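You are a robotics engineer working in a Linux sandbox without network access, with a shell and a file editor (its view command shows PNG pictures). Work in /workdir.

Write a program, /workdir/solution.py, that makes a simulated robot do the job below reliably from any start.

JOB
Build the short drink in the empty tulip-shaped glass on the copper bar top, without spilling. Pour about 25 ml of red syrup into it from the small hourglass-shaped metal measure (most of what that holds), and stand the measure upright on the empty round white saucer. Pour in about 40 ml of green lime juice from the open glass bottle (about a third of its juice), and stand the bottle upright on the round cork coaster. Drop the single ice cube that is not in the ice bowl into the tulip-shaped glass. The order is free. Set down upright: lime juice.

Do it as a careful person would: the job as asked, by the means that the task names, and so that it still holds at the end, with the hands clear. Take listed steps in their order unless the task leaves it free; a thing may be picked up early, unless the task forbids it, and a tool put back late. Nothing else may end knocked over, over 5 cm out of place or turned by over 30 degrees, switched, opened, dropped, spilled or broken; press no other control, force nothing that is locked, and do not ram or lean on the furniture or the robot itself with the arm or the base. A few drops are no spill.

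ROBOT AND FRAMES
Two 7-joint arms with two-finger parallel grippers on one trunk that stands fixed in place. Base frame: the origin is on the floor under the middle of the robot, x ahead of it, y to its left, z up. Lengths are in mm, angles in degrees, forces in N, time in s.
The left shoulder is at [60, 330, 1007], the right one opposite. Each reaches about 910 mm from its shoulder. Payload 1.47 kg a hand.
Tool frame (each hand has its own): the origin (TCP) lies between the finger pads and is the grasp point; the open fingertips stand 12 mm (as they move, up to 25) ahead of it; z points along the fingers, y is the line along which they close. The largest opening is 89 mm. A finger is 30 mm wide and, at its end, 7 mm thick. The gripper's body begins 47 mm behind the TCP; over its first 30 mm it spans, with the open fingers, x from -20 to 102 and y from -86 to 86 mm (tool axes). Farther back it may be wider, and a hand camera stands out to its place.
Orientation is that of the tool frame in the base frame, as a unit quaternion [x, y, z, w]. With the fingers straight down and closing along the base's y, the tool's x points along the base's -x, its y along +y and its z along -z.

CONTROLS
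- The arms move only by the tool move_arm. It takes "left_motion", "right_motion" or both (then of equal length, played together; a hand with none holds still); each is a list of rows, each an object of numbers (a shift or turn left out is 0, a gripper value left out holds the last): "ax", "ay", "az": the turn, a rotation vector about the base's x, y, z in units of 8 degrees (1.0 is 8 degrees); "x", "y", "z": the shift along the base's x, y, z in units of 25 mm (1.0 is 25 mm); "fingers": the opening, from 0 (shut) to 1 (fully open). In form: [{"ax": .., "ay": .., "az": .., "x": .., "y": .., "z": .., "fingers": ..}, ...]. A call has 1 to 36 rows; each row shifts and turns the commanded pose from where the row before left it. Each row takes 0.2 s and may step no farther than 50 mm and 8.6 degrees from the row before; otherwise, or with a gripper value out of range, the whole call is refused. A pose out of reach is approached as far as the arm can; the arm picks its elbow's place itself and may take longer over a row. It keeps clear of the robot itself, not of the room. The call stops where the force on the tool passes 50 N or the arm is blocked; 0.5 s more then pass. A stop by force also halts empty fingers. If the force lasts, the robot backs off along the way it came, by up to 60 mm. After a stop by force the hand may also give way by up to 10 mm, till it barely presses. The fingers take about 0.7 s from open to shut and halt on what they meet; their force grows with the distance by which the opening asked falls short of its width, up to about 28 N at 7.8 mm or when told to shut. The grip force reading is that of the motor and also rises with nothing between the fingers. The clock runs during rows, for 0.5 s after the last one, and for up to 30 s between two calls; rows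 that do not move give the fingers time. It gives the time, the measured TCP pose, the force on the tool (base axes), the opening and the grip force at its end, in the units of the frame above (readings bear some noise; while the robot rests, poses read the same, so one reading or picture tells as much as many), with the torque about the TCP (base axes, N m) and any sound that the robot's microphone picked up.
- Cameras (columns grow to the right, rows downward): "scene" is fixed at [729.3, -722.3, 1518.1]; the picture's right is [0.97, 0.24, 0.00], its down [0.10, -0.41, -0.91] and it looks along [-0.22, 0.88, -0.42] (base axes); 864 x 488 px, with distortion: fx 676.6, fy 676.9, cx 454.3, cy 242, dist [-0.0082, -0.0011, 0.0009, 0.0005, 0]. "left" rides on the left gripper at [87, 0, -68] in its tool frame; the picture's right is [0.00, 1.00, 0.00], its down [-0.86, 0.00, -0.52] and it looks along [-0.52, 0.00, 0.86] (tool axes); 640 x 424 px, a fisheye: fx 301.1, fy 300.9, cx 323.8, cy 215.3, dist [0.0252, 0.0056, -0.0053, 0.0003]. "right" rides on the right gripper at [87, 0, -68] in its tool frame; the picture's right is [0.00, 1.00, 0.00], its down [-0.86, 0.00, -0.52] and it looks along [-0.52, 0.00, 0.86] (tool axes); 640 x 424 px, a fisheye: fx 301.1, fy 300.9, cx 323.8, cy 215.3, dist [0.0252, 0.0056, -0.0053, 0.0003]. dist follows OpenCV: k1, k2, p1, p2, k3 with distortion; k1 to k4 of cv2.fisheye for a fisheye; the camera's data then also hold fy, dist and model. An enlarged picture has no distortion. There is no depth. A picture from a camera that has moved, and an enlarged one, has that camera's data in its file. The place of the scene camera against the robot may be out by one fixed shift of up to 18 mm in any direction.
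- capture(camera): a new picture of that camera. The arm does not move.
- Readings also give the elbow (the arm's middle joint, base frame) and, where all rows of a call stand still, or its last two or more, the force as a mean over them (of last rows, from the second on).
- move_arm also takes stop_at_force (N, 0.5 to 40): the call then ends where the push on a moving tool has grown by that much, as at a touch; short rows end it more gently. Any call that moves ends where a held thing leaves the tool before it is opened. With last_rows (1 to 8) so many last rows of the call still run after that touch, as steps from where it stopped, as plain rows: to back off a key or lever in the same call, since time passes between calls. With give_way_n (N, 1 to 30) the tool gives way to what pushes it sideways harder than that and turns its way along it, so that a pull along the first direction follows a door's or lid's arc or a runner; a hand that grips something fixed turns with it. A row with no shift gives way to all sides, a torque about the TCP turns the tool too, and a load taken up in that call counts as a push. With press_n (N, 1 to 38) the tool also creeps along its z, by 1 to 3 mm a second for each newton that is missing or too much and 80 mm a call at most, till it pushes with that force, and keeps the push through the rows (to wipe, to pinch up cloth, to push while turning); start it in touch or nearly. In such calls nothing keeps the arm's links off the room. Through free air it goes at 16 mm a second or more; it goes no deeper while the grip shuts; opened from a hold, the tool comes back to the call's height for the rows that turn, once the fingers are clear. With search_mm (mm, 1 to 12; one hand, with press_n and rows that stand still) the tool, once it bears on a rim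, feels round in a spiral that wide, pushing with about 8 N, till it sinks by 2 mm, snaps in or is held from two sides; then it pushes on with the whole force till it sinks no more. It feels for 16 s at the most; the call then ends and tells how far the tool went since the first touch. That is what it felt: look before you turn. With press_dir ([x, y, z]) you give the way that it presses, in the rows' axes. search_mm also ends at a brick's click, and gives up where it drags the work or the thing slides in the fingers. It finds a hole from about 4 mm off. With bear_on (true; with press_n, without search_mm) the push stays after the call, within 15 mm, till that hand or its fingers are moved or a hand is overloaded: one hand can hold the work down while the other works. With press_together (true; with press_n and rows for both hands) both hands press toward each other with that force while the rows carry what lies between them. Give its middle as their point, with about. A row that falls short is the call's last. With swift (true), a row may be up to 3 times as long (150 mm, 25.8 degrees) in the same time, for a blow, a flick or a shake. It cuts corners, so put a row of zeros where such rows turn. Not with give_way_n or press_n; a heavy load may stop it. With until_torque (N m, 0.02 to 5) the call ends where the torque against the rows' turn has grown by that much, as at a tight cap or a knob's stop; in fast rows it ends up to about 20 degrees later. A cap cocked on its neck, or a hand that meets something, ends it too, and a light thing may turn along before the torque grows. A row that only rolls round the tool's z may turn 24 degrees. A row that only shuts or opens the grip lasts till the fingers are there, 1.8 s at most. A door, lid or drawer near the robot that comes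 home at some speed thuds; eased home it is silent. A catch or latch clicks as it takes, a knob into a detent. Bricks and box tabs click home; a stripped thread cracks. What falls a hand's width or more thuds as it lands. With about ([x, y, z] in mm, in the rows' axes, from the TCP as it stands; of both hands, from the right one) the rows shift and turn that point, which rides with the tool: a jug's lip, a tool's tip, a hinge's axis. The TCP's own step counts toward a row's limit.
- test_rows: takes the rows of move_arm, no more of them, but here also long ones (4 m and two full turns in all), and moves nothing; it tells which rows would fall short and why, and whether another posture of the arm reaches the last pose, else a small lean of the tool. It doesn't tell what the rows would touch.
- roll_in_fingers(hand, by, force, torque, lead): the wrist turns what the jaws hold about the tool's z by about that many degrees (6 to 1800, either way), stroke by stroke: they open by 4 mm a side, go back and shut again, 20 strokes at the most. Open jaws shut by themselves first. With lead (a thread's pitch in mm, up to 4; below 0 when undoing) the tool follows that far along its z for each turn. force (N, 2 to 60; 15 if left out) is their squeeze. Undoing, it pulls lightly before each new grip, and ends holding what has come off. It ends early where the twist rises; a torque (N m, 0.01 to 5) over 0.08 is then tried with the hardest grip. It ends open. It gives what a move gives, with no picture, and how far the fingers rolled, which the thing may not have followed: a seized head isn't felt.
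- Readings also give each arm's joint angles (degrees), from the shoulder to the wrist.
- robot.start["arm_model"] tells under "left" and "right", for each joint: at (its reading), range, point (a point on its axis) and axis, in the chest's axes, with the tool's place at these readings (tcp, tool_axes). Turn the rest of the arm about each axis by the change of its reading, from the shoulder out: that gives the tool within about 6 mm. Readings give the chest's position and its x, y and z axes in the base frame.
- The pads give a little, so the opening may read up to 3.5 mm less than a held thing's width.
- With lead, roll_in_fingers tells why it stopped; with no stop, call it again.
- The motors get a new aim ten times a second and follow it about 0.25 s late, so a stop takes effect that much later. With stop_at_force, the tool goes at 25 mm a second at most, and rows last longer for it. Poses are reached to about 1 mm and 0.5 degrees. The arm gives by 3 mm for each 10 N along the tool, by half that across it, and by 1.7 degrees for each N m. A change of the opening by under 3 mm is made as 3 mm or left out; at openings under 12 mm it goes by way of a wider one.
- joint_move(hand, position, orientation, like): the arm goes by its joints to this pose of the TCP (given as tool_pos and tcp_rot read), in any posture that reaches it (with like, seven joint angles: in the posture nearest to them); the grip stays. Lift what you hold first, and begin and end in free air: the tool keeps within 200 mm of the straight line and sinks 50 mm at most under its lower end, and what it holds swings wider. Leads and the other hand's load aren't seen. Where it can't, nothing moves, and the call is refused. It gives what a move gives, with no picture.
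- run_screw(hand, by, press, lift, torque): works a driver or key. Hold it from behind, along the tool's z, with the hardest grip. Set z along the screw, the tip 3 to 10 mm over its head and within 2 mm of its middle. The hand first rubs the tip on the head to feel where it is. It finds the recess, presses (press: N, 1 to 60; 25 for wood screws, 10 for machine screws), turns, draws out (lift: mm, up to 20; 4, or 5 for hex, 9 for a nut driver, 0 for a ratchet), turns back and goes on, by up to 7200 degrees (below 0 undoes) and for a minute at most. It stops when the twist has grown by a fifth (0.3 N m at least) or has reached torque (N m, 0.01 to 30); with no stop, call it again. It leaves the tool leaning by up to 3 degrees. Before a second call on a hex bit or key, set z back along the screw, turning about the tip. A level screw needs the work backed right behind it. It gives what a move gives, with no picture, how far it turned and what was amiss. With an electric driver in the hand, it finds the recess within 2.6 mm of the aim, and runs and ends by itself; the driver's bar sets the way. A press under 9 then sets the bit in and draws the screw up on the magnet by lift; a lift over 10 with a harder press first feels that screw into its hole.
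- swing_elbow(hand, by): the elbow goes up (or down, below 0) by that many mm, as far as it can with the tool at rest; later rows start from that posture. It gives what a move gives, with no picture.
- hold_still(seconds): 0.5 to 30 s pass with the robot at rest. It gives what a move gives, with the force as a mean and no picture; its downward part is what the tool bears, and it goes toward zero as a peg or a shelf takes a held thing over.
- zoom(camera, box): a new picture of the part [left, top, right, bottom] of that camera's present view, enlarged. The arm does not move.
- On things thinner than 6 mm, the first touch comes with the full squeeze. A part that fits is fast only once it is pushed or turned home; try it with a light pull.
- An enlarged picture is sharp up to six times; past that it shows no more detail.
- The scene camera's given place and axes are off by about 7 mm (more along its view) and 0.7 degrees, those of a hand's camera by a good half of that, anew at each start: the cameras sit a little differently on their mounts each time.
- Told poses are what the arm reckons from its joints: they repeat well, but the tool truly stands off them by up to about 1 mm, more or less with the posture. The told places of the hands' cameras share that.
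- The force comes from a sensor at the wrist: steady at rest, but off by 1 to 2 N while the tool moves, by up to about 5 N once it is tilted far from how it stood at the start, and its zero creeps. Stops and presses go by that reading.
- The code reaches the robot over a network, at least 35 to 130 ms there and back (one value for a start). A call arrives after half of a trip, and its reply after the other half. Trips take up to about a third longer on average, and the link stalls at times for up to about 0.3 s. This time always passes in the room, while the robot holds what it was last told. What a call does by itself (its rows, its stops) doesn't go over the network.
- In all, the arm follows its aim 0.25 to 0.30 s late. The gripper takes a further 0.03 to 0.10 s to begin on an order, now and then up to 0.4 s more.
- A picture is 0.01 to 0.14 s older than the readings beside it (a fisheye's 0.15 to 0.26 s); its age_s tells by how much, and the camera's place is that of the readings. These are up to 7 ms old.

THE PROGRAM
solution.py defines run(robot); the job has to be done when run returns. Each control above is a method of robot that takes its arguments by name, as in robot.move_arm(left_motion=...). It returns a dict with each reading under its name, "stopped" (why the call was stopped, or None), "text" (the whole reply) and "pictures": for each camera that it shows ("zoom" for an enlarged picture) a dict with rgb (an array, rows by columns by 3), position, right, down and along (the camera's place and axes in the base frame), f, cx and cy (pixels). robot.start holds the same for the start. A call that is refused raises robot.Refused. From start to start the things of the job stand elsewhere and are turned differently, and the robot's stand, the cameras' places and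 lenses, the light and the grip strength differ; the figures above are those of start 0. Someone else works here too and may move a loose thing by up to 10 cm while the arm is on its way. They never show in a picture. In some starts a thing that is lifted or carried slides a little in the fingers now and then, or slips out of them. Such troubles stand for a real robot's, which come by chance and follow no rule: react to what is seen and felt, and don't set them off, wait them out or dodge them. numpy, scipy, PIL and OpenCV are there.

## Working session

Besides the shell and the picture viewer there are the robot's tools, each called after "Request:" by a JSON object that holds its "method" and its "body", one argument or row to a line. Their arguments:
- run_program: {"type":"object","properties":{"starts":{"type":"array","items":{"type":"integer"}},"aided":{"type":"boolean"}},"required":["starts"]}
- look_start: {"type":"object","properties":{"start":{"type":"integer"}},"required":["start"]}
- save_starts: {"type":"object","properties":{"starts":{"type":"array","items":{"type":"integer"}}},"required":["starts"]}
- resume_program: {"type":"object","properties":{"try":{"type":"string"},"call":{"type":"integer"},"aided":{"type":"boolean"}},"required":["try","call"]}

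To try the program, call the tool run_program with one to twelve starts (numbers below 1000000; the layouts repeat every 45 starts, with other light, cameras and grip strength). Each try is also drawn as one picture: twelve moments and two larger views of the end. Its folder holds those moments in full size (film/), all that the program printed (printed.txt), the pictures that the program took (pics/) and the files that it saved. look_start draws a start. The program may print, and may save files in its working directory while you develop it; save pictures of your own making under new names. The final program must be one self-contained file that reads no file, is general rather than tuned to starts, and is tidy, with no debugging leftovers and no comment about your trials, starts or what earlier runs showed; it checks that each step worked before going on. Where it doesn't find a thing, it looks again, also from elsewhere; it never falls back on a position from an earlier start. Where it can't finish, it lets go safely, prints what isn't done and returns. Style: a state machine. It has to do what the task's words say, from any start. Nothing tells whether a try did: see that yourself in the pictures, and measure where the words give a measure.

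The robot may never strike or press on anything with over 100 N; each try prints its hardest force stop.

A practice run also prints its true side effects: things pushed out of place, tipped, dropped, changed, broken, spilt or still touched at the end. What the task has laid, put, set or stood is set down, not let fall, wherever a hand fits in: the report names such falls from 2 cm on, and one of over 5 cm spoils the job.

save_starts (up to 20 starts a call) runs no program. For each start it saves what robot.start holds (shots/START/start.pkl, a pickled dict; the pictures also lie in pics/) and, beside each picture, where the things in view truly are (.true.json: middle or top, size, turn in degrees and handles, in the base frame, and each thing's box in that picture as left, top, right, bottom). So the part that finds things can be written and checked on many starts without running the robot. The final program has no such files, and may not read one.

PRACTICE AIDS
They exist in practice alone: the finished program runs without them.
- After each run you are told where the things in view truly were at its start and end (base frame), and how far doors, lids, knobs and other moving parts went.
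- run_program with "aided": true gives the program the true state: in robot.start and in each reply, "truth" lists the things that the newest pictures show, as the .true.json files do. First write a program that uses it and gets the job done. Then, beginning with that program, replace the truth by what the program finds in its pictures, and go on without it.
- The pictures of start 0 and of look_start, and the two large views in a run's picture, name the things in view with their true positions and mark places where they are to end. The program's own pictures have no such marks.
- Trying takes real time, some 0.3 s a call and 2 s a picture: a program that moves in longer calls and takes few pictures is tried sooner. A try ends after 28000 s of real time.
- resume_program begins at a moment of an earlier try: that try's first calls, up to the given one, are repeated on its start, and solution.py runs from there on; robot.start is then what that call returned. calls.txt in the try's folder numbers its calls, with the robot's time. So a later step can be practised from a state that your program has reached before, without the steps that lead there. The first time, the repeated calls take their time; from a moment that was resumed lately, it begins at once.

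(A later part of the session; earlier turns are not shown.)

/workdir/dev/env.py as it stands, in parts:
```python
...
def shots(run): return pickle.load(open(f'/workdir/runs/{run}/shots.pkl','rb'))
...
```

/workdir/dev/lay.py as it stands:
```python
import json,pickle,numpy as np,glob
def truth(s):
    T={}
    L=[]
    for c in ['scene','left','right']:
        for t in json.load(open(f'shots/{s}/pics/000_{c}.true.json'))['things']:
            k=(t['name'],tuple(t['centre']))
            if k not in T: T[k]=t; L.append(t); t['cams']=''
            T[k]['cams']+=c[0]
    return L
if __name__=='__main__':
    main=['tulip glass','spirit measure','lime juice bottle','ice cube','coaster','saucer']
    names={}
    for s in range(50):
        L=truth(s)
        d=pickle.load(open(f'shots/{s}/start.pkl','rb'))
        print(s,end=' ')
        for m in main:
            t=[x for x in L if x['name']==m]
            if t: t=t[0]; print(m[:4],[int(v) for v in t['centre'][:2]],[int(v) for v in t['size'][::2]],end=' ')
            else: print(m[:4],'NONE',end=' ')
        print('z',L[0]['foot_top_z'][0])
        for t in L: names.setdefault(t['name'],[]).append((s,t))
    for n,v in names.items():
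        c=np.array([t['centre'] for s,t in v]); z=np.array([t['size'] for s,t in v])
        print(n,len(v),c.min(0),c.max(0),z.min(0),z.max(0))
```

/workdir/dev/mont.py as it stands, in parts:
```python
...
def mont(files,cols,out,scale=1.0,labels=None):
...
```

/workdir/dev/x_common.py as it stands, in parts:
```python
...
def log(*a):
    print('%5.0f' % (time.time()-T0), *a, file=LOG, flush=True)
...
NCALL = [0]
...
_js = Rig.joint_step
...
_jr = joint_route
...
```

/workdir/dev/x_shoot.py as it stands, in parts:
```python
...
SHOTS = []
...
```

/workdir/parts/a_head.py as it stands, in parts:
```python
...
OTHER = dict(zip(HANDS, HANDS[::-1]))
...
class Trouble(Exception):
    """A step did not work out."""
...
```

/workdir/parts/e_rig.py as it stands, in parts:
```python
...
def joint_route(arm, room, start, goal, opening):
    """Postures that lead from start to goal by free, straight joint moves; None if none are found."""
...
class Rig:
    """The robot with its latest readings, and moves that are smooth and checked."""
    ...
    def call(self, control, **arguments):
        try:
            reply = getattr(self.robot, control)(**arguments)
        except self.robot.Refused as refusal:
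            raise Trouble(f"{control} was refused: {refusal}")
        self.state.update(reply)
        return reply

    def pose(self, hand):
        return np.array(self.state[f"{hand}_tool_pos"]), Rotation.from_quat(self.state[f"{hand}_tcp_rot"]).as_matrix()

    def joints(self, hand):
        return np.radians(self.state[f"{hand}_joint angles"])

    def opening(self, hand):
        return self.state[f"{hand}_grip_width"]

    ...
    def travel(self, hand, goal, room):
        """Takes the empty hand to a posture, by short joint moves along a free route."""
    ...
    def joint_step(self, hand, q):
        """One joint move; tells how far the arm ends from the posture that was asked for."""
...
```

```bash
cd /workdir; cat parts/e_rig.py; cat dev/p.py
```

```text
# ---------------------------------------------------------------- moving the robot

CAMERA_AT = np.array([87.0, 0.0, -68.0])
CAMERA_DIP = 31.0       # the hand camera looks this much below the fingers
CAMERA_AXES = np.array([[0.0, 1.0, 0.0], [-0.857, 0.0, -0.515], [-0.515, 0.0, 0.857]])    # right, down, along


@dataclass(frozen=True)
class Pace:
    """Limits of a move; a degree of turn counts for `lever` mm."""
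    speed: float
    acceleration: float
    lever: float


BRISK, CAREFUL, BRIMFUL = Pace(200.0, 600.0, 6.0), Pace(70.0, 250.0, 4.0), Pace(130.0, 150.0, 5.0)


def joint_route(arm, room, start, goal, opening):
    """Postures that lead from start to goal by free, straight joint moves; None if none are found."""
    ends = room.spare(arm, np.array([start, goal]), opening)
    least = min(ends.min() - 1.0, 0.0)

    def price(a, b, steps=24):
        a, b = np.broadcast_arrays(a, b)
        spare = room.spare(arm, a[:, None] + np.linspace(0, 1, steps)[:, None] * (b - a)[:, None], opening)
        length = np.linalg.norm((b - a) * [1.5, 1.5, 1.0, 1.0, 0.5, 0.6, 0.3], axis=1)
        return np.where(spare.min(1) > least, length * (1 + 6.0 * np.exp(-spare / 15.0).mean(1)) + 0.1, np.inf)

    for spread in (0.3, 0.5, 0.8):
        share = arm.rng.choice([0.0, 0.25, 0.5, 0.75, 1.0], (500, 1))
        vias = start + share * (goal - start) + arm.rng.normal(0, spread, (500, 7)) * arm.rng.uniform(0.2, 1, (500, 1))
        vias = np.clip(vias, arm.low + 0.15, arm.high - 0.15)
        vias = np.r_[[start, goal], vias[room.spare(arm, vias, opening) > 20.0][:200]]
        out, home = price(start, vias), price(vias, goal)
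        out[0] = home[1] = 0.0
        apart = np.linalg.norm(vias[:, None] - vias, axis=-1)
        first, last = np.unravel_index(np.argsort((out[:, None] + apart + home).ravel())[:300], apart.shape)
        total = out[first] + np.where(first == last, 0.0, price(vias[first], vias[last])) + home[last]
        for i in np.argsort(total)[:10]:
            route = np.array([start, vias[first[i]], vias[last[i]], goal])
            if np.isfinite(total[i]) and np.isfinite(price(route[:-1], route[1:], 160)).all():
                return route
    return None


class Rig:
    """The robot with its latest readings, and moves that are smooth and checked."""

    ROW_TIME, MOST_ROWS = 0.2, 36

    def __init__(self, robot):
        self.robot, self.state, self.rng = robot, dict(robot.start), np.random.default_rng(0)
        chest = np.array(robot.start["chest position"])
        self.arms = {hand: Arm(robot.start["arm_model"][hand], chest, self.rng) for hand in HANDS}

    def call(self, control, **arguments):
        try:
            reply = getattr(self.robot, control)(**arguments)
        except self.robot.Refused as refusal:
            raise Trouble(f"{control} was refused: {refusal}")
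        self.state.update(reply)
        return reply

    def pose(self, hand):
        return np.array(self.state[f"{hand}_tool_pos"]), Rotation.from_quat(self.state[f"{hand}_tcp_rot"]).as_matrix()

    def joints(self, hand):
        return np.radians(self.state[f"{hand}_joint angles"])

    def opening(self, hand):
        return self.state[f"{hand}_grip_width"]

    def outline(self, hand):
        return self.arms[hand].outline(self.joints(hand))

    def weight(self, hand, seconds=2.0):
        """The downward force on the tool, with the sensor's offset."""
        return -self.call("hold_still", seconds=seconds)[f"{hand}_mean force"][2]

    def play(self, hand, places, rots, **options):
        """One row to each of these tool poses; tells why the call stopped, if it did."""
        place, rot = self.pose(hand)
        shifts = np.diff(np.r_[[place], places], axis=0) / 25.0
        turns = turn_between(np.r_[[rot], rots[:-1]], rots) / 8.0
        rows = [dict(zip(("x", "y", "z", "ax", "ay", "az"), row)) for row in np.c_[shifts, turns].tolist()]
        return self.call("move_arm", **{f"{hand}_motion": rows}, **options)["stopped"]

    def glide(self, hand, places, rots, pace):
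        """Moves through these tool poses, easing in at the start and out at the end."""
        place, rot = self.pose(hand)
        places, rots = np.r_[[place], places], np.r_[[rot], rots]
        shifts, turns = np.diff(places, axis=0), turn_between(rots[:-1], rots[1:])
        marks = np.r_[0, np.cumsum(np.sqrt((shifts ** 2 + (pace.lever * turns) ** 2).sum(1)) + 1e-6)]
        parts = int(marks[-1] * 1.5 / pace.speed / (self.ROW_TIME * self.MOST_ROWS)) + 1
        length = marks[-1] / parts
        seconds = max(1.5 * length / pace.speed, np.sqrt(6.0 * length / pace.acceleration))
        s = np.linspace(0, 1, int(np.clip(np.ceil(seconds / self.ROW_TIME), 1, self.MOST_ROWS)) + 1)[1:]
        for part in range(parts):
            at = np.interp((part + s * s * (3 - 2 * s)) * length, marks, np.arange(len(marks)))
            leg = np.minimum(at.astype(int), len(shifts) - 1)
            share = (at - leg)[:, None]
            path = places[leg] + share * shifts[leg], turn(share * turns[leg]) @ rots[leg]
            stopped = self.play(hand, *path)
            place, rot = self.pose(hand)
            if stopped or np.linalg.norm(place - path[0][-1]) > 5.0 or np.linalg.norm(turn_between(rot, path[1][-1])) > 3.0:
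                raise Trouble(f"the {hand} arm did not get through: {stopped or 'out of reach'}")

    def shift(self, hand, by, pace):
        place, rot = self.pose(hand)
        self.glide(hand, [place + by], [rot], pace)

    def fingers(self, hand, *openings):
        """Takes the fingers through these openings, one to a row."""
        rows = [{"fingers": float(np.clip(opening / MAX_OPENING, 0, 1))} for opening in openings]
        self.call("move_arm", **{f"{hand}_motion": rows})

    def travel(self, hand, goal, room):
        """Takes the empty hand to a posture, by short joint moves along a free route."""
        arm = self.arms[hand]
        for _ in range(3):
            route = joint_route(arm, room, self.joints(hand), goal, self.opening(hand))
            if route is None:
                break
            stops = [a + share * (b - a) for a, b in zip(route, route[1:])
                     for share in np.linspace(0, 1, int(np.ceil(np.abs((b - a) / self.JOINT_STEP).max())) + 1)[1:]]
            if all(self.joint_step(hand, q) < 45.0 for q in stops):
                return
        raise Trouble(f"no free way for the {hand} arm")

    JOINT_STEP = np.radians([30.0, 30.0, 30.0, 30.0, 40.0, 40.0, 60.0])

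    def joint_step(self, hand, q):
        """One joint move; tells how far the arm ends from the posture that was asked for."""
        arm = self.arms[hand]
        points, _, place, rot = arm.forward(q)
        stopped = self.call("joint_move", hand=hand, position=place.tolist(), like=np.degrees(q).tolist(),
                            orientation=Rotation.from_matrix(rot).as_quat().tolist())["stopped"]
        if stopped:
            raise Trouble(f"the {hand} arm was stopped: {stopped}")
        reached = self.joints(hand)
        return max(np.linalg.norm(arm.forward(reached)[0] - points, axis=1).max(), 60.0 * np.abs(reached - q).max())


def camera_postures(arm, room, q, eyes, gaze_yaw, gaze_pitch, roll, cost):
    """Free postures, the best first, that put the hand's camera at one of these places and directions."""
    rot = turn(roll[:, None] * heading(gaze_yaw, gaze_pitch)) @ tool_axes(gaze_yaw, gaze_pitch - CAMERA_DIP)
    place = eyes - rot @ CAMERA_AT
    plans, planner = Batch(cost=cost, eye=eyes, opening=np.full(len(cost), MAX_OPENING)), Planner(arm, room)
    plans = Batch.join([planner.postures(plans, place, rot, room, near) for near in (None, q)])
    if len(plans):
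        play = np.minimum(plans["q"] - arm.low, arm.high - plans["q"]).min(1)
        plans["cost"] = (plans["cost"] + np.linalg.norm(plans["q"] - q, axis=1) + np.exp((0.2 - play) / 0.15)
                         + arm.cramp(plans["q"])
                         + 3.0 * np.exp(-room.spare(arm, plans["q"], MAX_OPENING) / 20.0))
    return plans.best(5)
def run2(robot):
    rig = Rig(robot); rng = rig.rng
    H = np.zeros((len(Room.GRID[0]), len(Room.GRID[1]))); H[Room.GRID[0] > TABLE_FRONT-40] = 290; field = Room.field_of(H)
    L, R = rig.arms['left'], rig.arms['right']
    rig.travel('right', np.radians([-10, -30, 0, 90, 0, 100, 0.]), Room(field, {}, other=rig.outline('left')))
    n = 300; off = rng.normal(0, 1, (n, 6))*rng.uniform(0, 1, (n, 1)); room = Room(field, {}, other=rig.outline('right'))
    p = camera_postures(L, room, rig.joints('left'), np.array([480, 330, 1480.])+off[:, :3]*30, -112+off[:, 3]*6, 5+off[:, 4]*4, off[:, 5]*5, 0.3*(off**2).sum(1))
    rig.travel('left', p['q'][0], room); room = Room(field, {}, other=rig.outline('left')); k = 0
    while k < 44:
        q = np.radians(rng.uniform([-100, -45, -130, 35, -160, -30, -100], [100, 30, 130, 130, 160, 120, 100]))
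        if k % 4: q[[0, 1, 2]] = rig.joints('right')[:3]+rng.normal(0, 0.35, 3)
        pts, _, tcp, _ = R.forward(q)
        if room.spare(R, q[None], 89.)[0] < 45 or pts[3:, 2].min() < 1200 or tcp[2] < 1330 or pts[:, 1].max() > -120 or tcp[1] > -100 or pts[:, 0].min() < -120 or tcp[0] < -100: continue
        try: rig.travel('right', q, room)
        except Trouble as e: log(e)
        rig.weight('right', 0.5); shoot(rig, 'arm', 'left'); k += 1
    pickle.dump(robot.start, open('start.pkl', 'wb'))
```

```bash
cd /workdir; cat dev/env.py dev/x_common.py dev/x_shoot.py dev/x_exp.py dev/build.py; cat dev/x_pour.py
```

```text
import pickle,sys,time,glob; sys.path.insert(0,'/workdir/dev')
for f in sorted(glob.glob('/workdir/parts/*.py')): exec(compile(open(f).read(),f,'exec'))
from mont import mont
np.set_printoptions(precision=1,suppress=True,linewidth=180)
NAMES={'glass':'tulip glass','measure':'spirit measure','bottle':'lime juice bottle','cube':'ice cube','coaster':'coaster','saucer':'saucer'}
def shots(run): return pickle.load(open(f'/workdir/runs/{run}/shots.pkl','rb'))
def surveyed(run): return pickle.load(open(f'/workdir/runs/{run}/survey.pkl','rb'))
def true_heights(T,m=3):
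    H=np.zeros((len(Room.GRID[0]),len(Room.GRID[1])))
    for k,t in T.items():
        if isinstance(k,tuple) and t['foot_top_z'][1]>TABLE:
            c=t['centre']; r=max(t['size'][:2])/2
            H=np.maximum(H,(t['foot_top_z'][1]-TABLE)*(np.hypot(Room.GRID[0][:,None]-c[0],Room.GRID[1]-c[1])<r+m))
    return H
def true_things(T): return {k:np.r_[T[v]['centre'][:2],T[v]['foot_top_z'][0]] for k,v in NAMES.items()}
import pickle, time
NAMES = {'glass':'tulip glass','measure':'spirit measure','bottle':'lime juice bottle','cube':'ice cube','coaster':'coaster','saucer':'saucer'}
LOG = open('log.txt', 'w'); T0 = time.time()
np.set_printoptions(precision=1, suppress=True, linewidth=200)
def log(*a):
    print('%5.0f' % (time.time()-T0), *a, file=LOG, flush=True)
TRUTH = {}; HELD = []
def note_truth(r):
    for t in r.get('truth', []):
        key = t['name'] if t['name'] in NAMES.values() else (t['name'], round(t['centre'][0], -1), round(t['centre'][1], -1))
        if key in NAMES.values() and key in TRUTH and np.linalg.norm(np.subtract(t['centre'], TRUTH[key]['centre'])) > 1.5 and key not in HELD: log('   MOVED', NCALL, key, TRUTH[key]['centre'], t['centre'])
        TRUTH[key] = t
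_call = Rig.call
NCALL = [0]
def call(self, control, **k):
    r = _call(self, control, **k); note_truth(r); NCALL[0] += 1
    extra = [x for x in r['text'].split('\n') if x and not x.startswith(('right_', 'chest', 'left_', 'clock', 'left joints allow', 'right joints allow')) and control not in ('capture', 'zoom')]
    extra = [x[:150] for x in extra if 'as much as was asked' not in x]
    if extra: log('   #', NCALL[0], control, extra)
    return r
Rig.call = call
def true_room():
    things = {k: np.r_[TRUTH[v]['centre'][:2], TRUTH[v]['foot_top_z'][0]] for k, v in NAMES.items()}
    H = np.zeros((len(Room.GRID[0]), len(Room.GRID[1])))
    for k, t in TRUTH.items():
        if isinstance(k, tuple) and t['foot_top_z'][1] > TABLE:
            c = t['centre']; r = max(t['size'][:2])/2
            H = np.maximum(H, (t['foot_top_z'][1]-TABLE)*(np.hypot(Room.GRID[0][:, None]-c[0], Room.GRID[1]-c[1]) < r+3))
    return Room(Room.field_of(H), things, TRUTH['ice cube']['yaw'])
def survey(rig, xs=(330, 490, 660), ys=(140, 420)):
    H = np.zeros((len(Room.GRID[0]), len(Room.GRID[1]))); H[Room.GRID[0] > TABLE_FRONT] = 260
    field = Room.field_of(H); views = []
    def go(hand, eye, pitch, yaw=None):
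        arm = rig.arms[hand]; n = 200; rng = rig.rng
        room = Room(field, {}, other=rig.outline(OTHER[hand]))
        off = rng.normal(0, 1, (n, 6))*rng.uniform(0, 1, (n, 1))
        y0 = bearing(eye-arm.shoulder)*0.5 if yaw is None else yaw
        p = camera_postures(arm, room, rig.joints(hand), eye+off[:, :3]*[25, 25, 15], y0+off[:, 3]*20, pitch+off[:, 4]*6, off[:, 5]*8, 0.3*(off**2).sum(1))
        if not len(p): log('no posture', hand, eye); return False
        t = time.time(); rig.travel(hand, p['q'][0], room)
        if 0: log('view', hand, eye, p['eye'][0], np.degrees(p['q'][0]), 'got', np.degrees(rig.joints(hand)), 'c%.1f' % p['cost'][0], '%.0fs' % (time.time()-t), NCALL)
        return True
    def snap(hand):
        pic = rig.call('capture', camera=hand)['pictures'][hand]
        views.append(dict(pic, hand=hand, pose=rig.pose(hand), joints={h: rig.joints(h) for h in HANDS}))
    for hand in HANDS:
        views.append(dict(rig.robot.start['pictures'][hand], hand=hand, pose=rig.pose(hand), joints={h: rig.joints(h) for h in HANDS}))
    order = sorted(HANDS, key=lambda h: abs(rig.pose(h)[0][1]))
    for hand in order[::-1]:
        s = 1 if hand == 'left' else -1
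        if go(hand, np.array([xs[0], s*(ys[1]+60), 1380.]), 72): snap(hand)
    for hand in HANDS:
        s = 1 if hand == 'left' else -1
        for x, y in [(x, ys[0]) for x in xs]+[(x, ys[1]) for x in xs[:0:-1]]:
            if go(hand, np.array([x, s*y, 1370.]), np.interp(x, [330, 660], [72, 98])): snap(hand)
        if go(hand, np.array([330, s*520, 1480.]), 66, -s*35): snap(hand)
    return views
_js = Rig.joint_step
def joint_step(self, hand, q):
    ok = _js(self, hand, q); arm = self.arms[hand]
    d = np.linalg.norm(arm.forward(self.joints(hand))[0]-arm.forward(q)[0], axis=1).max()
    if ok > 15: log('   step', NCALL, hand, np.degrees(q), 'got', np.degrees(self.joints(hand)), 'off %.0f %.0f' % (d, ok))
    return ok
Rig.joint_step = joint_step
_jr = joint_route
def joint_route(arm, room, start, goal, opening):
    r = _jr(arm, room, start, goal, opening)
    if r is None: log('   no route', np.degrees(start), np.degrees(goal), room.spare(arm, np.array([start, goal]), opening))
    return r
def zoom_at(rig, cam, point, half):
    pic = rig.robot.start['pictures'][cam]
    if cam == 'scene':
        X = np.array([pic['right'], pic['down'], pic['along']]) @ (point-pic['position'])
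        u, v = pic['f']*X[:2]/X[2]+[pic['cx'], pic['cy']]
    else:
        p, R = rig.pose(cam); X = CAMERA_AXES @ (R.T @ (point-p)-CAMERA_AT)
        r = np.hypot(*X[:2]); u, v = pic['f']*np.arctan2(r, X[2])*X[:2]/r+[pic['cx'], pic['cy']]
    r = half*pic['f']/np.linalg.norm(X); h, w = pic['rgb'].shape[:2]
    try: return rig.call('zoom', camera=cam, box=np.clip([u-r, v-r, u+r, v+r], 0, [w, h, w, h]).tolist())['pictures']['zoom']
    except Trouble as e: log(e)

def tr(name):
    t = TRUTH[NAMES[name]]; return name, t['centre'], 'tilt', t['tilt']

SHOTS = []
def shoot(rig, tag, hand, pic=None, **k):
    pic = rig.call('capture', camera=hand)['pictures'][hand] if pic is None else pic
    SHOTS.append(dict(pic, tag=tag, hand=hand, pose=rig.pose(hand) if hand in HANDS else None, joints={h: rig.joints(h) for h in HANDS}, openings={h: rig.opening(h) for h in HANDS}, truth={k: TRUTH.get(v) for k, v in NAMES.items()}, **k))

def in_hand(rig, hand, plan, v):
    p, R = rig.pose(hand); t = TRUTH[NAMES[v]]
    return R.T@(t['centre']-p)-held_points(plan, SHAPES[v].height/2*UP[None])[0, 0], 'tilt', t['tilt'], 'open', rig.opening(hand)

def run(robot):
    try: run2(robot)
    except Exception: import traceback; log(traceback.format_exc()[-600:])
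    finally: pickle.dump(SHOTS, open('shots.pkl', 'wb'))

def restore(robot, run):
    views, truth, start = pickle.load(open(f'/workdir/runs/{run}/survey.pkl', 'rb'))
    robot.start['pictures'] = start['pictures']; TRUTH.update(truth); note_truth(robot.start)
    if 'arm_model' not in robot.start: robot.start['arm_model'] = start['arm_model']
def run2(robot):
    restore(robot, RUN); rig = Rig(robot); room = true_room(); v = 'measure'
    TASKS[v] = replace(TASKS[v], grips=(GRIP,)); POURS[v] = replace(POURS[v], sides={SIDE: 0.}, **POURKW)
    opts = []
    for hand in HANDS:
        planner = Planner(rig.arms[hand], replace(room, other=rig.outline(OTHER[hand])))
        p = planner.set_downs(planner.pours(planner.grasps(v, True), v), v)
        if len(p): opts.append((p['cost'].min(), hand, p.best()))
    _, hand, plan = min(opts); other = OTHER[hand]; room = replace(room, other=rig.outline(other)); glass = room.things['glass']
    log('MOVE', NCALL, v, hand, {k: np.round(plan[k][0], 1).tolist() for k in ('cost', 'pitch', 'opening', 'foot', 'grasp_yaw', 'way_in', 'pour_yaw', 'pour_side', 'stand_yaw') if k in plan})
    rig.fingers(hand, plan['opening'][0], plan['opening'][0]); rig.travel(hand, plan['ready_q'][0], room)
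    foot = room.things[v]; place, rot = upright_pose(plan, foot, plan['grasp_yaw'])
    rig.glide(hand, place, rot, CAREFUL); w = plan['width'][0]; HELD[:] = [NAMES[v]]
    rig.fingers(hand, *np.arange(min(w+9, plan['opening'][0]), w-9, -3.2), 0, 0)
    def look(tag):
        shoot(rig, tag, hand); log(tag, NCALL, rig.state['clock'], in_hand(rig, hand, plan, v))
    look('closed'); rig.shift(hand, HOVER*UP, BRIMFUL); look('lifted')
    def carry(name):
        keys = carry_keys(plan, name)
        for ks in (keys[1:2], keys[2:4], keys[4:]):
            rig.glide(hand, np.concatenate([k[0] for k in ks]), np.concatenate([k[1] for k in ks]), BRIMFUL); look('carry '+name)
    def poses(tilts):
        p, r = pour_poses(plan, v, glass, tilts); return p[0], r[0]
    for k in range(PRE): rig.shift(hand, 60*UP, BRIMFUL); rig.shift(hand, -60*UP, BRIMFUL); look('wiggle')
    carry('pour'); shoot(rig, 'before', 'scene', zoom_at(rig, other, glass+60*UP, 150))
    log(rig.play(hand, *poses(TILT*np.array(SHARES_)), swift=True)); look('tilt'); rig.weight(hand, 1.0); look('tilt')
    rig.glide(hand, *poses(np.linspace(TILT, 0, 12)[1:]), BRISK); look('back')
    carry('stand'); shoot(rig, 'after', 'scene', zoom_at(rig, other, glass+60*UP, 150))
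    shoot(rig, 'after', 'scene', zoom_at(rig, other, (glass+foot)/2, 100+np.linalg.norm(glass-foot)/2))
    for k in range(WIGGLE): rig.shift(hand, 80*UP, BRIMFUL); rig.shift(hand, -80*UP, BRIMFUL); look('wiggle')
    place, rot = upright_pose(plan, plan['stand_at'], plan['stand_yaw'])
    st = rig.play(hand, place+np.arange(20, -7, -1.5)[:, None]*UP, np.tile(rot, (18, 1, 1)), stop_at_force=3.0); log('down', bool(st), rig.pose(hand)[0]-place)
    w = rig.opening(hand); rig.fingers(hand, w+3, w+7, plan['release'][0], plan['release'][0]); rig.shift(hand, plan['way_out'][0], CAREFUL); look('left')
import sys,glob
# usage: build.py [dev files...]  -> solution.py
parts=[p for p in sorted(glob.glob('parts/*.py'))]
skip=[a[1:] for a in sys.argv[1:] if a.startswith('-')]
src=''.join(open(p).read().rstrip('\n')+'\n\n\n' for p in parts if p.split('/')[1][0] not in skip).rstrip('\n')+'\n'
for f in sys.argv[1:]:
    if not f.startswith('-'): src+='\n\n'+open(f).read()
open('solution.py','w').write(src); compile(src,'solution.py','exec'); print(len(src.split('\n')),'lines')
POURING = False
_js2 = Rig.joint_step
WATCH = [None]
def joint_step(self, hand, q):
    ok = _js2(self, hand, q)
    if WATCH[0]:
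        p = self.pose(hand)[0]; d = np.linalg.norm(p-TRUTH[NAMES[WATCH[0]]]['centre'])
        if d < 400: shoot(self, 'way '+WATCH[0], hand); log('  way', NCALL, 'd %.0f' % np.linalg.norm(p-TRUTH[NAMES[WATCH[0]]]['centre']))
    return ok
Rig.joint_step = joint_step
def juice_level(pic, foot, yaw):
    z = np.arange(5, 60, 0.1); P = foot+z[:, None, None]*UP+33.3*heading(yaw+np.linspace(-50, 50, 101))
    X = (P-pic['position'])@np.array([pic['right'], pic['down'], pic['along']]).T
    uv = (pic['f']*X[..., :2]/X[..., 2:]+[pic['cx'], pic['cy']]).astype(np.float32)
    I = cv2.remap(pic['rgb'], uv[..., 0], uv[..., 1], cv2.INTER_LINEAR, borderMode=cv2.BORDER_REPLICATE).astype(float)
    g = ndimage.gaussian_filter1d(np.median(np.log(I[..., 0]+5)-np.log(I[..., 1]+5), 1), 5, order=1)
    return z[np.argmax(g)]
def run2(robot):
    rig = Rig(robot); note_truth(robot.start); shoot(rig, 'start', 'scene', robot.start['pictures']['scene'])
    views = survey(rig); pickle.dump((views, TRUTH, robot.start), open('survey.pkl', 'wb'))
    room = true_room(); log({k: v[:2].tolist() for k, v in room.things.items()})
    parked = {h: rig.outline(h) for h in HANDS}; park_q = {h: rig.joints(h) for h in HANDS}
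    to_pour, to_stand = {'measure', 'bottle'}, set(TASKS); moves = []
    for attempt in range(12):
        if not to_stand: break
        room = replace(true_room(), field=room.field)
        if 'cube' not in to_stand: room = room.without('cube')
        moves = moves or plan_moves(rig.arms, room, parked, to_pour, to_stand)
        m = moves.pop(0)
        hand, plan, v = m.hand, m.plan, m.name; other = OTHER[hand]; arm = rig.arms[hand]
        room = replace(room, other=rig.outline(other))
        log('MOVE', NCALL, v, hand, m.pours, m.spot, {k: np.round(plan[k][0], 1).tolist() for k in ('cost', 'pitch', 'opening', 'foot', 'grasp_yaw', 'way_in', 'pour_yaw', 'pour_side', 'stand_yaw') if k in plan})
        rig.fingers(hand, plan['opening'][0], plan['opening'][0])
        WATCH[0] = v; rig.travel(hand, plan['ready_q'][0], room); WATCH[0] = None
        shoot(rig, 'ready '+v, hand); shoot(rig, 'ready '+v, other)
        def moved(): return np.linalg.norm(true_room().things[v]-room.things[v]) > 5
        def back(): rig.travel(hand, park_q[hand], replace(true_room(), field=room.field, other=room.other)); moves.clear()
        if moved(): back(); continue
        planner = Planner(arm, room, 0.3, plan)
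        plan = planner.approaches(plan, v, rig.joints(hand)); log('approach cost', plan['cost'])
        if not len(plan): back(); continue
        foot = room.things[v]; place, rot = upright_pose(plan, foot, plan['grasp_yaw'])
        rig.glide(hand, place+plan['way_in']*0.5, rot, CAREFUL); shoot(rig, 'half '+v, hand)
        if moved(): rig.glide(hand, place+plan['way_in'], rot, CAREFUL); back(); continue
        rig.glide(hand, place, rot, CAREFUL); shoot(rig, 'at '+v, hand)
        if moved(): rig.glide(hand, place+plan['way_in'], rot, CAREFUL); back(); continue
        w0 = rig.weight(hand, 0.5); HELD[:] = [NAMES[v]]
        w = plan['width'][0]
        rig.fingers(hand, *np.arange(min(w+9, plan['opening'][0]), w-9, -3.2), 0, 0)
        shoot(rig, 'closed '+v, hand, foot=plan['foot'][0], pitch=plan['pitch'][0]); log('closed', NCALL, rig.state[hand+'_gripper_force'], in_hand(rig, hand, plan, v))
        if v == 'bottle': shoot(rig, 'z closed '+v, hand, zoom_at(rig, hand, foot+30*UP, 52))
        rig.shift(hand, HOVER*UP, BRIMFUL)
        w1 = rig.weight(hand, 0.5); shoot(rig, 'lifted '+v, hand); log('lifted', NCALL, 'weight %.3f' % (w1-w0), in_hand(rig, hand, plan, v))
        def carry(name):
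            keys = carry_keys(plan, name)
            for ks in (keys[1:2], keys[2:4], keys[4:]):
                rig.glide(hand, np.concatenate([k[0] for k in ks]), np.concatenate([k[1] for k in ks]), BRIMFUL)
                shoot(rig, 'carry %s %s' % (name, v), hand); ih = in_hand(rig, hand, plan, v)
                if np.abs(ih[0]).max() > 1.5 or ih[2] > 1: log('  carried', NCALL, ih)
        def now(): return Batch(plan, q=rig.joints(hand)[None], cost=np.zeros(1), at=at[None], yaw=yaw)
        at, yaw = foot+HOVER*UP, plan['grasp_yaw']
        if m.pours:
            glass = room.things['glass']
            plan = planner.set_downs(planner.pours(now(), v), v, m.spot).best(); log('replanned', plan['cost'], plan['pour_side'])
            carry('pour'); at, yaw = plan['pour_feet'][0, -1], plan['pour_yaw']
            log('at pour', NCALL, plan['pour_yaw'])
            shoot(rig, 'prepour zoom '+v, other, zoom_at(rig, other, glass+70*UP, 120))
            def poses(tilts):
                p, r = pour_poses(plan, v, glass, tilts); return p[0], r[0]
            if v == 'measure' and POURING:
                t = 54.; log(rig.play(hand, *poses(t*np.array([0.13, 0.42, 0.74, 1])), swift=True)); rig.weight(hand, 1.5)
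                shoot(rig, 'tilt '+v, hand); rig.glide(hand, *poses(np.linspace(t, 0, 12)[1:]), BRISK)
            if v == 'bottle':
                def level():
                    p, R = rig.pose(hand); f = p+R@plan['foot'][0]
                    shoot(rig, 'z level', hand, zoom_at(rig, hand, f+30*UP, 52)); return SHAPES[v].volume_at(juice_level(SHOTS[-1], f, yaw[0]))
                v0 = level(); t = SHAPES[v].tilt_for(v0-40); log('juice', v0, t)
                if POURING:
                    rig.glide(hand, *poses(np.linspace(0, 72, 13)[1:]), BRIMFUL); rig.glide(hand, *poses(np.linspace(72, t, 5)[1:]), Pace(40., 100., 4.)); rig.weight(hand, 2.)
                    rig.glide(hand, *poses(np.linspace(t, 0, 13)[1:]), BRISK); rig.weight(hand, 1.); log('juice', level())
            if POURING: shoot(rig, 'after '+v, 'scene', zoom_at(rig, 'scene', glass+55*UP, 70)); shoot(rig, 'after '+v, hand)
            planner.hint = plan; to_pour.discard(v)
        plan = planner.set_downs(now(), v, m.spot).best(); log('replanned', plan['cost'])
        carry('stand')
        place, rot = upright_pose(plan, plan['stand_at'], plan['stand_yaw'])
        if v == 'cube' and m.spot is None: rig.glide(hand, place, rot, CAREFUL); shoot(rig, 'drop', hand)
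        else:
            rig.glide(hand, place+5*UP, rot, CAREFUL)
            st = rig.play(hand, place+np.arange(4, -7, -1.)[:, None]*UP, np.tile(rot, (11, 1, 1)), stop_at_force=3.0)
            log('down', NCALL, bool(st), rig.pose(hand)[0]-place, rig.state[hand+'_wrist_force'])
        w = rig.opening(hand)
        rig.fingers(hand, w+3, w+7, plan['release'][0], plan['release'][0]); shoot(rig, 'released '+v, hand)
        rig.shift(hand, plan['way_out'][0], CAREFUL); shoot(rig, 'left '+v, hand)
        log('left', NCALL, tr(v), plan['stand_at']); HELD[:] = []
        room.things[v] = plan['stand_at'][0]
        if m.spot is None: to_stand.discard(v)
        rig.travel(hand, park_q[hand], room); rig.fingers(hand, 89, 89); shoot(rig, 'parked '+v, hand)
    shoot(rig, 'end', 'scene', zoom_at(rig, 'scene', room.things['glass']+55*UP, 70))
```

```bash
cd /workdir; ls runs; cat runs/027*/calls.txt | cut -c1-400; cat runs/027*/log.txt | tail -20; ls runs/026_start3; cat dev/offplan.py dev/cam.py dev/shots.py dev/mont.py
```

```text
004_start0
005_start1
006_start25
007_start0
008_start0
009_start1
010_start25
011_start1
012_start1
013_start1
014_start1
015_start1
016_start1
017_start1
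018_start1
019_start2
019_start3
019_start4
019_start5
020_start5
021_start5
022_start2
023_start5
024_start5
025_start3
026_start3
027_start3
1 3.4 s joint_move
2 5.1 s joint_move
3 6.9 s joint_move
4 9.1 s joint_move
5 10.9 s joint_move
    9    step [5] left [-62.5  -3.1  29.8  80.8  55.2 127.2  24. ] got [-43.6  -2.7  12.1  80.9  54.4 126.5  24.4] off 5 20
    9 ce.tolist(), like=np.degrees(q).tolist(),
              ~~~~~~~~~^^^^^^^^^^^^^^^^^^^^^^^^^^^^^^^^^^^^^^^^^^^^^^^^^^^^^^^^^^^^^^^^^^^^^^^^^^^^^^^
                        orientation=Rotation.from_matrix(rot).as_quat().tolist())["stopped"]
                        ^^^^^^^^^^^^^^^^^^^^^^^^^^^^^^^^^^^^^^^^^^^^^^^^^^^^^^^^^
  File "solution.py", line 926, in call
    r = _call(self, control, **k); note_truth(r); NCALL[0] += 1
  File "solution.py", line 813, in call
    raise Trouble(f"{control} was refused: {refusal}")
<run_path>.Trouble: joint_move was refused: it found no way there; nothing moved

calls.txt
film
film.png
log.txt
pics
printed.txt
shots.pkl
solution.py
import sys,time,pickle; sys.path.insert(0,'dev')
for f in ['a_head','b_things','c_arm','d_plan']: exec(open(f'parts/{f}.py').read())
from lay import truth
NAMES={'glass':'tulip glass','measure':'spirit measure','bottle':'lime juice bottle','cube':'ice cube','coaster':'coaster','saucer':'saucer'}
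CLUT=[(438,390,33,156),(438,390,50,197),(489,486,29,165),(489,486,10,196),(525,-288,29,165),(525,-288,10,196),(406,516,36,172),(472,-182,42,70),(666,-156,51,154),(627,485,51,154),(515,-420,47,175),(450,-535,43,128),(665,-375,41,120),(418,-310,60,14),(531,643,100,50),(460,-660,50,250),(630,-635,35,156)]
def layout(s):
    L=truth(s); off=np.array([t for t in L if t['name']=='mint sprig'][0]['centre'][:2])-[438,390]
    at={k:on_table([t for t in L if t['name']==v][0]['centre'][:2]) for k,v in NAMES.items()}
    return at,[(np.array(c[:2])+off,c[2],c[3]) for c in CLUT],[t for t in L if t['name']=='ice cube'][0]['yaw']
def heights(cl,m=3):
    H=np.zeros((len(Room.GRID[0]),len(Room.GRID[1])))
    for c,r,h in cl: H=np.maximum(H,h*(np.hypot(Room.GRID[0][:,None]-c[0],Room.GRID[1]-c[1])<r+m))
    return H
def show(mv): return ' | '.join(f"{m.name[0]}{m.hand[0].upper()}{'P' if m.pours else ''}>{'S' if m.spot is None else m.spot[:2].astype(int)} w{m.plan['width'][0]:.0f} p{m.plan['pitch'][0]:.0f} c{m.plan['cost'][0]:.1f}"+(f" h{m.plan['stand_at'][0,2]-TABLE:.0f}" if m.name=='cube' else '') for m in mv or [])
if __name__=='__main__':
  rng=np.random.default_rng(0)
  d=pickle.load(open(f'shots/0/start.pkl','rb'))
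  arms={h:Arm(d['arm_model'][h],np.array(d['chest position']),rng) for h in HANDS}
  for s in map(int,sys.argv[1:]):
    at,cl,cy=layout(s); t0=time.time()
    room=Room(Room.field_of(heights(cl)),at,cy)
    mv=plan_moves(arms,room,dict(left=None,right=None),['measure','bottle'],TASKS)
    print(f'{s:2d}',show(mv),'%.0fs'%(time.time()-t0),flush=True)
import numpy as np, cv2, json
def load(path):
    c = json.load(open(path.replace('.png', '.json')))
    c = {k: (np.array(v) if isinstance(v, list) else v) for k, v in c.items()}
    c['rgb'] = cv2.imread(path)[..., ::-1].copy()
    return c
def project(c, P):
    X = (np.asarray(P, float) - c['position']) @ np.array([c['right'], c['down'], c['along']]).T
    x, y, z = X[..., 0], X[..., 1], X[..., 2]
    m = c.get('model')
    if m == 'fisheye':
        r = np.hypot(x, y); t = np.arctan2(r, z); k = c['dist']
        s = t*(1+k[0]*t**2+k[1]*t**4+k[2]*t**6+k[3]*t**8)/np.maximum(r, 1e-9)
        u, v = x*s, y*s
    else:
        u, v = x/z, y/z
        if m == 'radial':
            k1, k2, p1, p2, k3 = c['dist']; r2 = u*u+v*v; s = 1+k1*r2+k2*r2**2+k3*r2**3
            u, v = u*s+2*p1*u*v+p2*(r2+2*u*u), v*s+p1*(r2+2*v*v)+2*p2*u*v
    return np.stack([c['f']*u+c['cx'], c.get('fy', c['f'])*v+c['cy']], -1)
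def rect(c, o, a, b, ar, br, s=4, grid=10):
    A, B = np.meshgrid(np.arange(ar[0], ar[1], 1/s), np.arange(br[1], br[0], -1/s))
    uv = project(c, np.array(o) + A[..., None]*np.array(a) + B[..., None]*np.array(b)).astype(np.float32)
    im = cv2.remap(c['rgb'][..., ::-1].copy(), uv[..., 0], uv[..., 1], cv2.INTER_CUBIC)
    if grid:
        g = im.copy()
        for x in range(int(np.ceil(ar[0]/grid))*grid, int(ar[1]), grid):
            X = int(round((x-ar[0])*s)); cv2.line(g, (X, 0), (X, im.shape[0]), (0,255,255) if x % (5*grid) == 0 else (0,255,0), 1)
            if x % (2*grid) == 0: cv2.putText(im, str(x), (X+1, 10), 0, 0.35, (0,255,255)); cv2.putText(g, str(x), (X+1, 10), 0, 0.35, (0,255,255))
        for y in range(int(np.ceil(br[0]/grid))*grid, int(br[1]), grid):
            Y = int(round((br[1]-y)*s)); cv2.line(g, (0, Y), (im.shape[1], Y), (0,255,255) if y % (5*grid) == 0 else (0,255,0), 1)
            if y % (2*grid) == 0: cv2.putText(im, str(y), (0, Y-1), 0, 0.35, (0,255,255)); cv2.putText(g, str(y), (0, Y-1), 0, 0.35, (0,255,255))
        im = cv2.addWeighted(im, 0.65, g, 0.35, 0)
    return im
import pickle,sys; sys.path.insert(0,'dev')
from mont import mont
import cv2
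# shots.py run tagprefix hand cols scale
S=pickle.load(open(f'runs/{sys.argv[1]}/shots.pkl','rb'))
sel=[s for s in S if any(s['tag'].startswith(t) for t in sys.argv[2].split(',')) and (sys.argv[3]=='any' or (s['hand']=='scene')==(sys.argv[3]=='scene'))]
if len(sys.argv)>6: sel=eval('sel['+sys.argv[6]+']')
ims=[s['rgb'][...,::-1] for s in sel]
if sys.argv[3]=='scene': ims=[i[:,i.shape[1]//2-i.shape[0]//2:i.shape[1]//2+i.shape[0]//2] for i in ims]; ims=[cv2.resize(i,(486,486)) for i in ims] if sys.argv[3]=='scene' else ims
mont(ims,int(sys.argv[4]),'view/a.png',float(sys.argv[5]),[s['tag']+' '+str(s.get('tilt','')) for s in sel]); print(len(sel))
import sys,cv2,numpy as np
def mont(files,cols,out,scale=1.0,labels=None):
    ims=[cv2.imread(f) if isinstance(f,str) else f for f in files]
    h=max(i.shape[0] for i in ims); w=max(i.shape[1] for i in ims)
    rows=(len(ims)+cols-1)//cols
    M=np.zeros((rows*h,cols*w,3),np.uint8)
    for k,i in enumerate(ims):
        r,c=divmod(k,cols); M[r*h:r*h+i.shape[0],c*w:c*w+i.shape[1]]=i
        if labels: cv2.putText(M,str(labels[k]),(c*w+5,r*h+20),0,0.6,(0,255,255),2)
    if scale!=1: M=cv2.resize(M,None,fx=scale,fy=scale,interpolation=cv2.INTER_AREA if scale<1 else cv2.INTER_CUBIC)
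    cv2.imwrite(out,M)
if __name__=='__main__':
    mont(sys.argv[4:],int(sys.argv[1]),sys.argv[3],float(sys.argv[2]))
```

```bash
cd /workdir; python3 - <<'EOF'
import re
p='parts/e_rig.py'; s=open(p).read()
s=s.replace('''def joint_route(arm, room, start, goal, opening):
    """Postures that lead from start to goal by free, straight joint moves; None if none are found."""
''','''def joint_route(arm, room, start, goal, opening, barred):
    """Postures that lead from start to goal by free, straight joint moves, wide of the barred ones."""
''')
s=s.replace('''        spare = room.spare(arm, a[:, None] + np.linspace(0, 1, steps)[:, None] * (b - a)[:, None], opening)
''','''        postures = a[:, None] + np.linspace(0, 1, steps)[:, None] * (b - a)[:, None]
        spare = room.spare(arm, postures, opening)
        for q in barred:
            wide = 0.8 * min(np.linalg.norm(q - start), np.linalg.norm(q - goal), 0.7)
            spare[np.linalg.norm(postures - q, axis=-1) < wide] = -np.inf
''')
s=s.replace("np.exp(-spare / 15.0).mean(1)","np.exp(-np.maximum(spare, -50.0) / 15.0).mean(1)")
s=s.replace('''        arm = self.arms[hand]
        for _ in range(3):
            route = joint_route(arm, room, self.joints(hand), goal, self.opening(hand))
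            if route is None:
                break
            stops = [a + share * (b - a) for a, b in zip(route, route[1:])
                     for share in np.linspace(0, 1, int(np.ceil(np.abs((b - a) / self.JOINT_STEP).max())) + 1)[1:]]
            if all(self.joint_step(hand, q) < 45.0 for q in stops):
                return
        raise Trouble(f"no free way for the {hand} arm")
''','''        arm, barred = self.arms[hand], []
        for _ in range(6):
            route = joint_route(arm, room, self.joints(hand), goal, self.opening(hand), barred)
            if route is None:
                break
            stops = [a + share * (b - a) for a, b in zip(route, route[1:])
                     for share in np.linspace(0, 1, int(np.ceil(np.abs((b - a) / self.JOINT_STEP).max())) + 1)[1:]]
            for q in stops:
                if self.joint_step(hand, q) > 45.0:
                    barred.append(q)
                    break
            else:
                return
        raise Trouble(f"no free way for the {hand} arm")
''')
s=s.replace('''        stopped = self.call("joint_move", hand=hand, position=place.tolist(), like=np.degrees(q).tolist(),
                            orientation=Rotation.from_matrix(rot).as_quat().tolist())["stopped"]
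        if stopped:''','''        try:
            stopped = self.call("joint_move", hand=hand, position=place.tolist(), like=np.degrees(q).tolist(),
                                orientation=Rotation.from_matrix(rot).as_quat().tolist())["stopped"]
        except Trouble:
            return np.inf
        if stopped:''')
open(p,'w').write(s)
p='dev/x_common.py'; s=open(p).read()
s=s.replace("def joint_route(arm, room, start, goal, opening):\n    r = _jr(arm, room, start, goal, opening)","def joint_route(arm, room, start, goal, opening, barred):\n    r = _jr(arm, room, start, goal, opening, barred)")
s=s.replace("    ok = _js(self, hand, q); arm = self.arms[hand]\n","    q0 = self.joints(hand); ok = _js(self, hand, q); arm = self.arms[hand]; STEPS.append((hand, q0, q, self.joints(hand), self.joints(OTHER[hand]), ok))\n")
s=s.replace("_js = Rig.joint_step\n","_js = Rig.joint_step; STEPS = []\n")
s=s.replace("log('   step', NCALL, hand, np.degrees(q),","log('   step', NCALL, hand, 'from', np.degrees(q0), 'to', np.degrees(q),")
open(p,'w').write(s)
p='dev/x_shoot.py'; s=open(p).read()
s=s.replace("finally: pickle.dump(SHOTS, open('shots.pkl', 'wb'))","finally: pickle.dump(SHOTS, open('shots.pkl', 'wb')); pickle.dump(STEPS, open('steps.pkl', 'wb'))")
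open(p,'w').write(s)
p='dev/p.py'; s=open(p).read()
s=s.replace("    rig.travel('left', p['q'][0], room); room =","    for q in p['q']:\n        try: rig.travel('left', q, room); break\n        except Trouble as e: log(e)\n    log('observer', rig.pose('left'))\n    room =")
s=s.replace("while k < 44:","while k < 56:")
open(p,'w').write(s)
EOF
python3 dev/build.py dev/x_common.py dev/x_shoot.py dev/x_exp.py dev/p.py
```

```text
1084 lines
```

Request:
{"method": "run_program", "body": {
  "starts": [3],
  "aided": true
}}

```text
start 3: the program ran to its end; ended at 437 s after 323 calls; force stops 0; side effects: none; picture: runs/028_start3/film.png
truly, at the start (base frame, mm): spirit measure middle [659.0, 311.0, 984.0], turned -21.0 degrees; tulip glass middle [485.0, -100.0, 995.0], turned 145.0 degrees; saucer middle [894.0, 10.0, 950.0], turned 170.0 degrees; lime juice bottle middle [540.0, 119.0, 1025.0], turned 155.0 degrees; coaster middle [673.0, 89.0, 943.0], turned -97.0 degrees; ice cube middle [383.0, 162.0, 952.0], turned 114.0 degrees; bottle cap middle [406.0, 466.0, 1106.0], turned 100.0 degrees; nozzle cap middle [489.0, 436.0, 1113.0], turned 90.0 degrees; nozzle cap middle [525.0, -338.0, 1113.0], turned 90.0 degrees; juice cup middle [472.0, -232.0, 975.0], turned 90.0 degrees; mint sprig middle [438.0, 340.0, 1106.0], turned 64.0 degrees; glass bottle middle [406.0, 466.0, 1025.0], turned 100.0 degrees; hibiscus syrup bottle middle [525.0, -338.0, 1021.0], turned 90.0 degrees; cocktail strainer middle [418.0, -321.0, 947.0], turned 90.0 degrees; tea syrup bottle middle [489.0, 436.0, 1021.0], turned 90.0 degrees; tin lid middle [666.0, -206.0, 1085.0], turned 118.0 degrees
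truly, at the end (base frame, mm): spirit measure middle [659.0, 311.0, 984.0], turned -21.0 degrees; tulip glass middle [485.0, -100.0, 995.0], turned 145.0 degrees; saucer middle [894.0, 10.0, 950.0], turned 170.0 degrees; lime juice bottle middle [540.0, 119.0, 1025.0], turned 155.0 degrees; coaster middle [673.0, 89.0, 943.0], turned -97.0 degrees; ice cube middle [383.0, 162.0, 952.0], turned 114.0 degrees; mint sprig middle [438.0, 340.0, 1106.0], turned 64.0 degrees; nozzle cap middle [489.0, 436.0, 1113.0], turned 90.0 degrees; bottle cap middle [406.0, 466.0, 1106.0], turned 100.0 degrees; tin lid middle [627.0, 435.0, 1085.0], turned 59.0 degrees; long mocktail middle [438.0, 340.0, 1018.0], turned 90.0 degrees
```

```bash
cd /workdir; cut -c1-220 runs/028_start3/log.txt | tail -60; cat > /tmp/v.py <<'EOF'
exec(open('/workdir/dev/env.py').read())
S=shots('028_start3'); print(len(S))
mont([s['rgb'][...,::-1] for s in S[::4][:12]],3,'/workdir/view/a.png',0.75)
EOF
python3 /tmp/v.py
```

```text
    9    step [5] left from [-52.3  -7.5  11.8  72.8  27.1 126.8  77.5] to [-62.5  -3.1  29.8  80.8  55.2 127.2  24.1] got [-43.7  -2.8  12.2  81.   54.4 126.5  24.5] off 5 20
    9    step [5] left from [-43.7  -2.8  12.2  81.   54.4 126.5  24.5] to [-68.8   1.3  44.7  88.8  82.8 127.3 -29. ] got [-43.7  -2.8  12.2  81.   54.4 126.5  24.5] off 90 inf
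   13 observer (array([ 442.9,  238.4, 1431. ]), array([[ 0.2, -0.9, -0.3],
       [ 0.4,  0.4, -0.8],
       [ 0.9,  0. ,  0.4]]))
   18    step [13] right from [-25.    5.6 -40.4  38.4  62.7  90.1   8.8] to [-26.8   4.3 -42.   57.5  67.6  55.   -4.3] got [-25.    5.6 -40.4  38.4  62.7  90.1   8.8] off 148 inf
   29    MOVED [20] ice cube [383.0, 162.0, 952.0] [538.0, -1034.0, 1007.0]
   31    MOVED [21] ice cube [538.0, -1034.0, 1007.0] [383.0, 162.0, 952.0]
   37    MOVED [26] ice cube [383.0, 162.0, 952.0] [538.0, -1034.0, 1007.0]
   38    MOVED [27] ice cube [538.0, -1034.0, 1007.0] [383.0, 162.0, 952.0]
  100    step [82] right from [-84.4  -4.5 -25.9  99.8  96.5  68.7 -86.5] to [-58.5   0.6 -44.7  90.1  81.   55.2 -89.8] got [-80.9   0.7 -22.2  89.9  80.9  55.3 -89.9] off 1 24
  286    step [232] right from [-25.   -6.5 -34.2  70.5 -15.8  58.2 -19.1] to [  3.4   1.7 -45.8  69.5 -27.9  41.7 -22.9] got [-17.    1.3 -24.5  69.3 -29.4  42.2 -22.3] off 3 22
  344    step [289] right from [ 12.8   8.  -16.8  57.1 -55.2  49.4  -3.3] to [ 26.    4.4 -33.   56.8 -44.9  73.8  40.9] got [ 13.2   4.3 -18.7  56.1 -46.5  74.8  41.4] off 5 15
  355    step [299] right from [  6.8  18.2  -4.7  59.6  69.2  52.1 -85.8] to [  8.   19.6  -8.8  68.7 106.4  64.4 -84.1] got [-12.1  20.2  19.8  68.4  96.9  57.9 -85.3] off 35 35
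56
```

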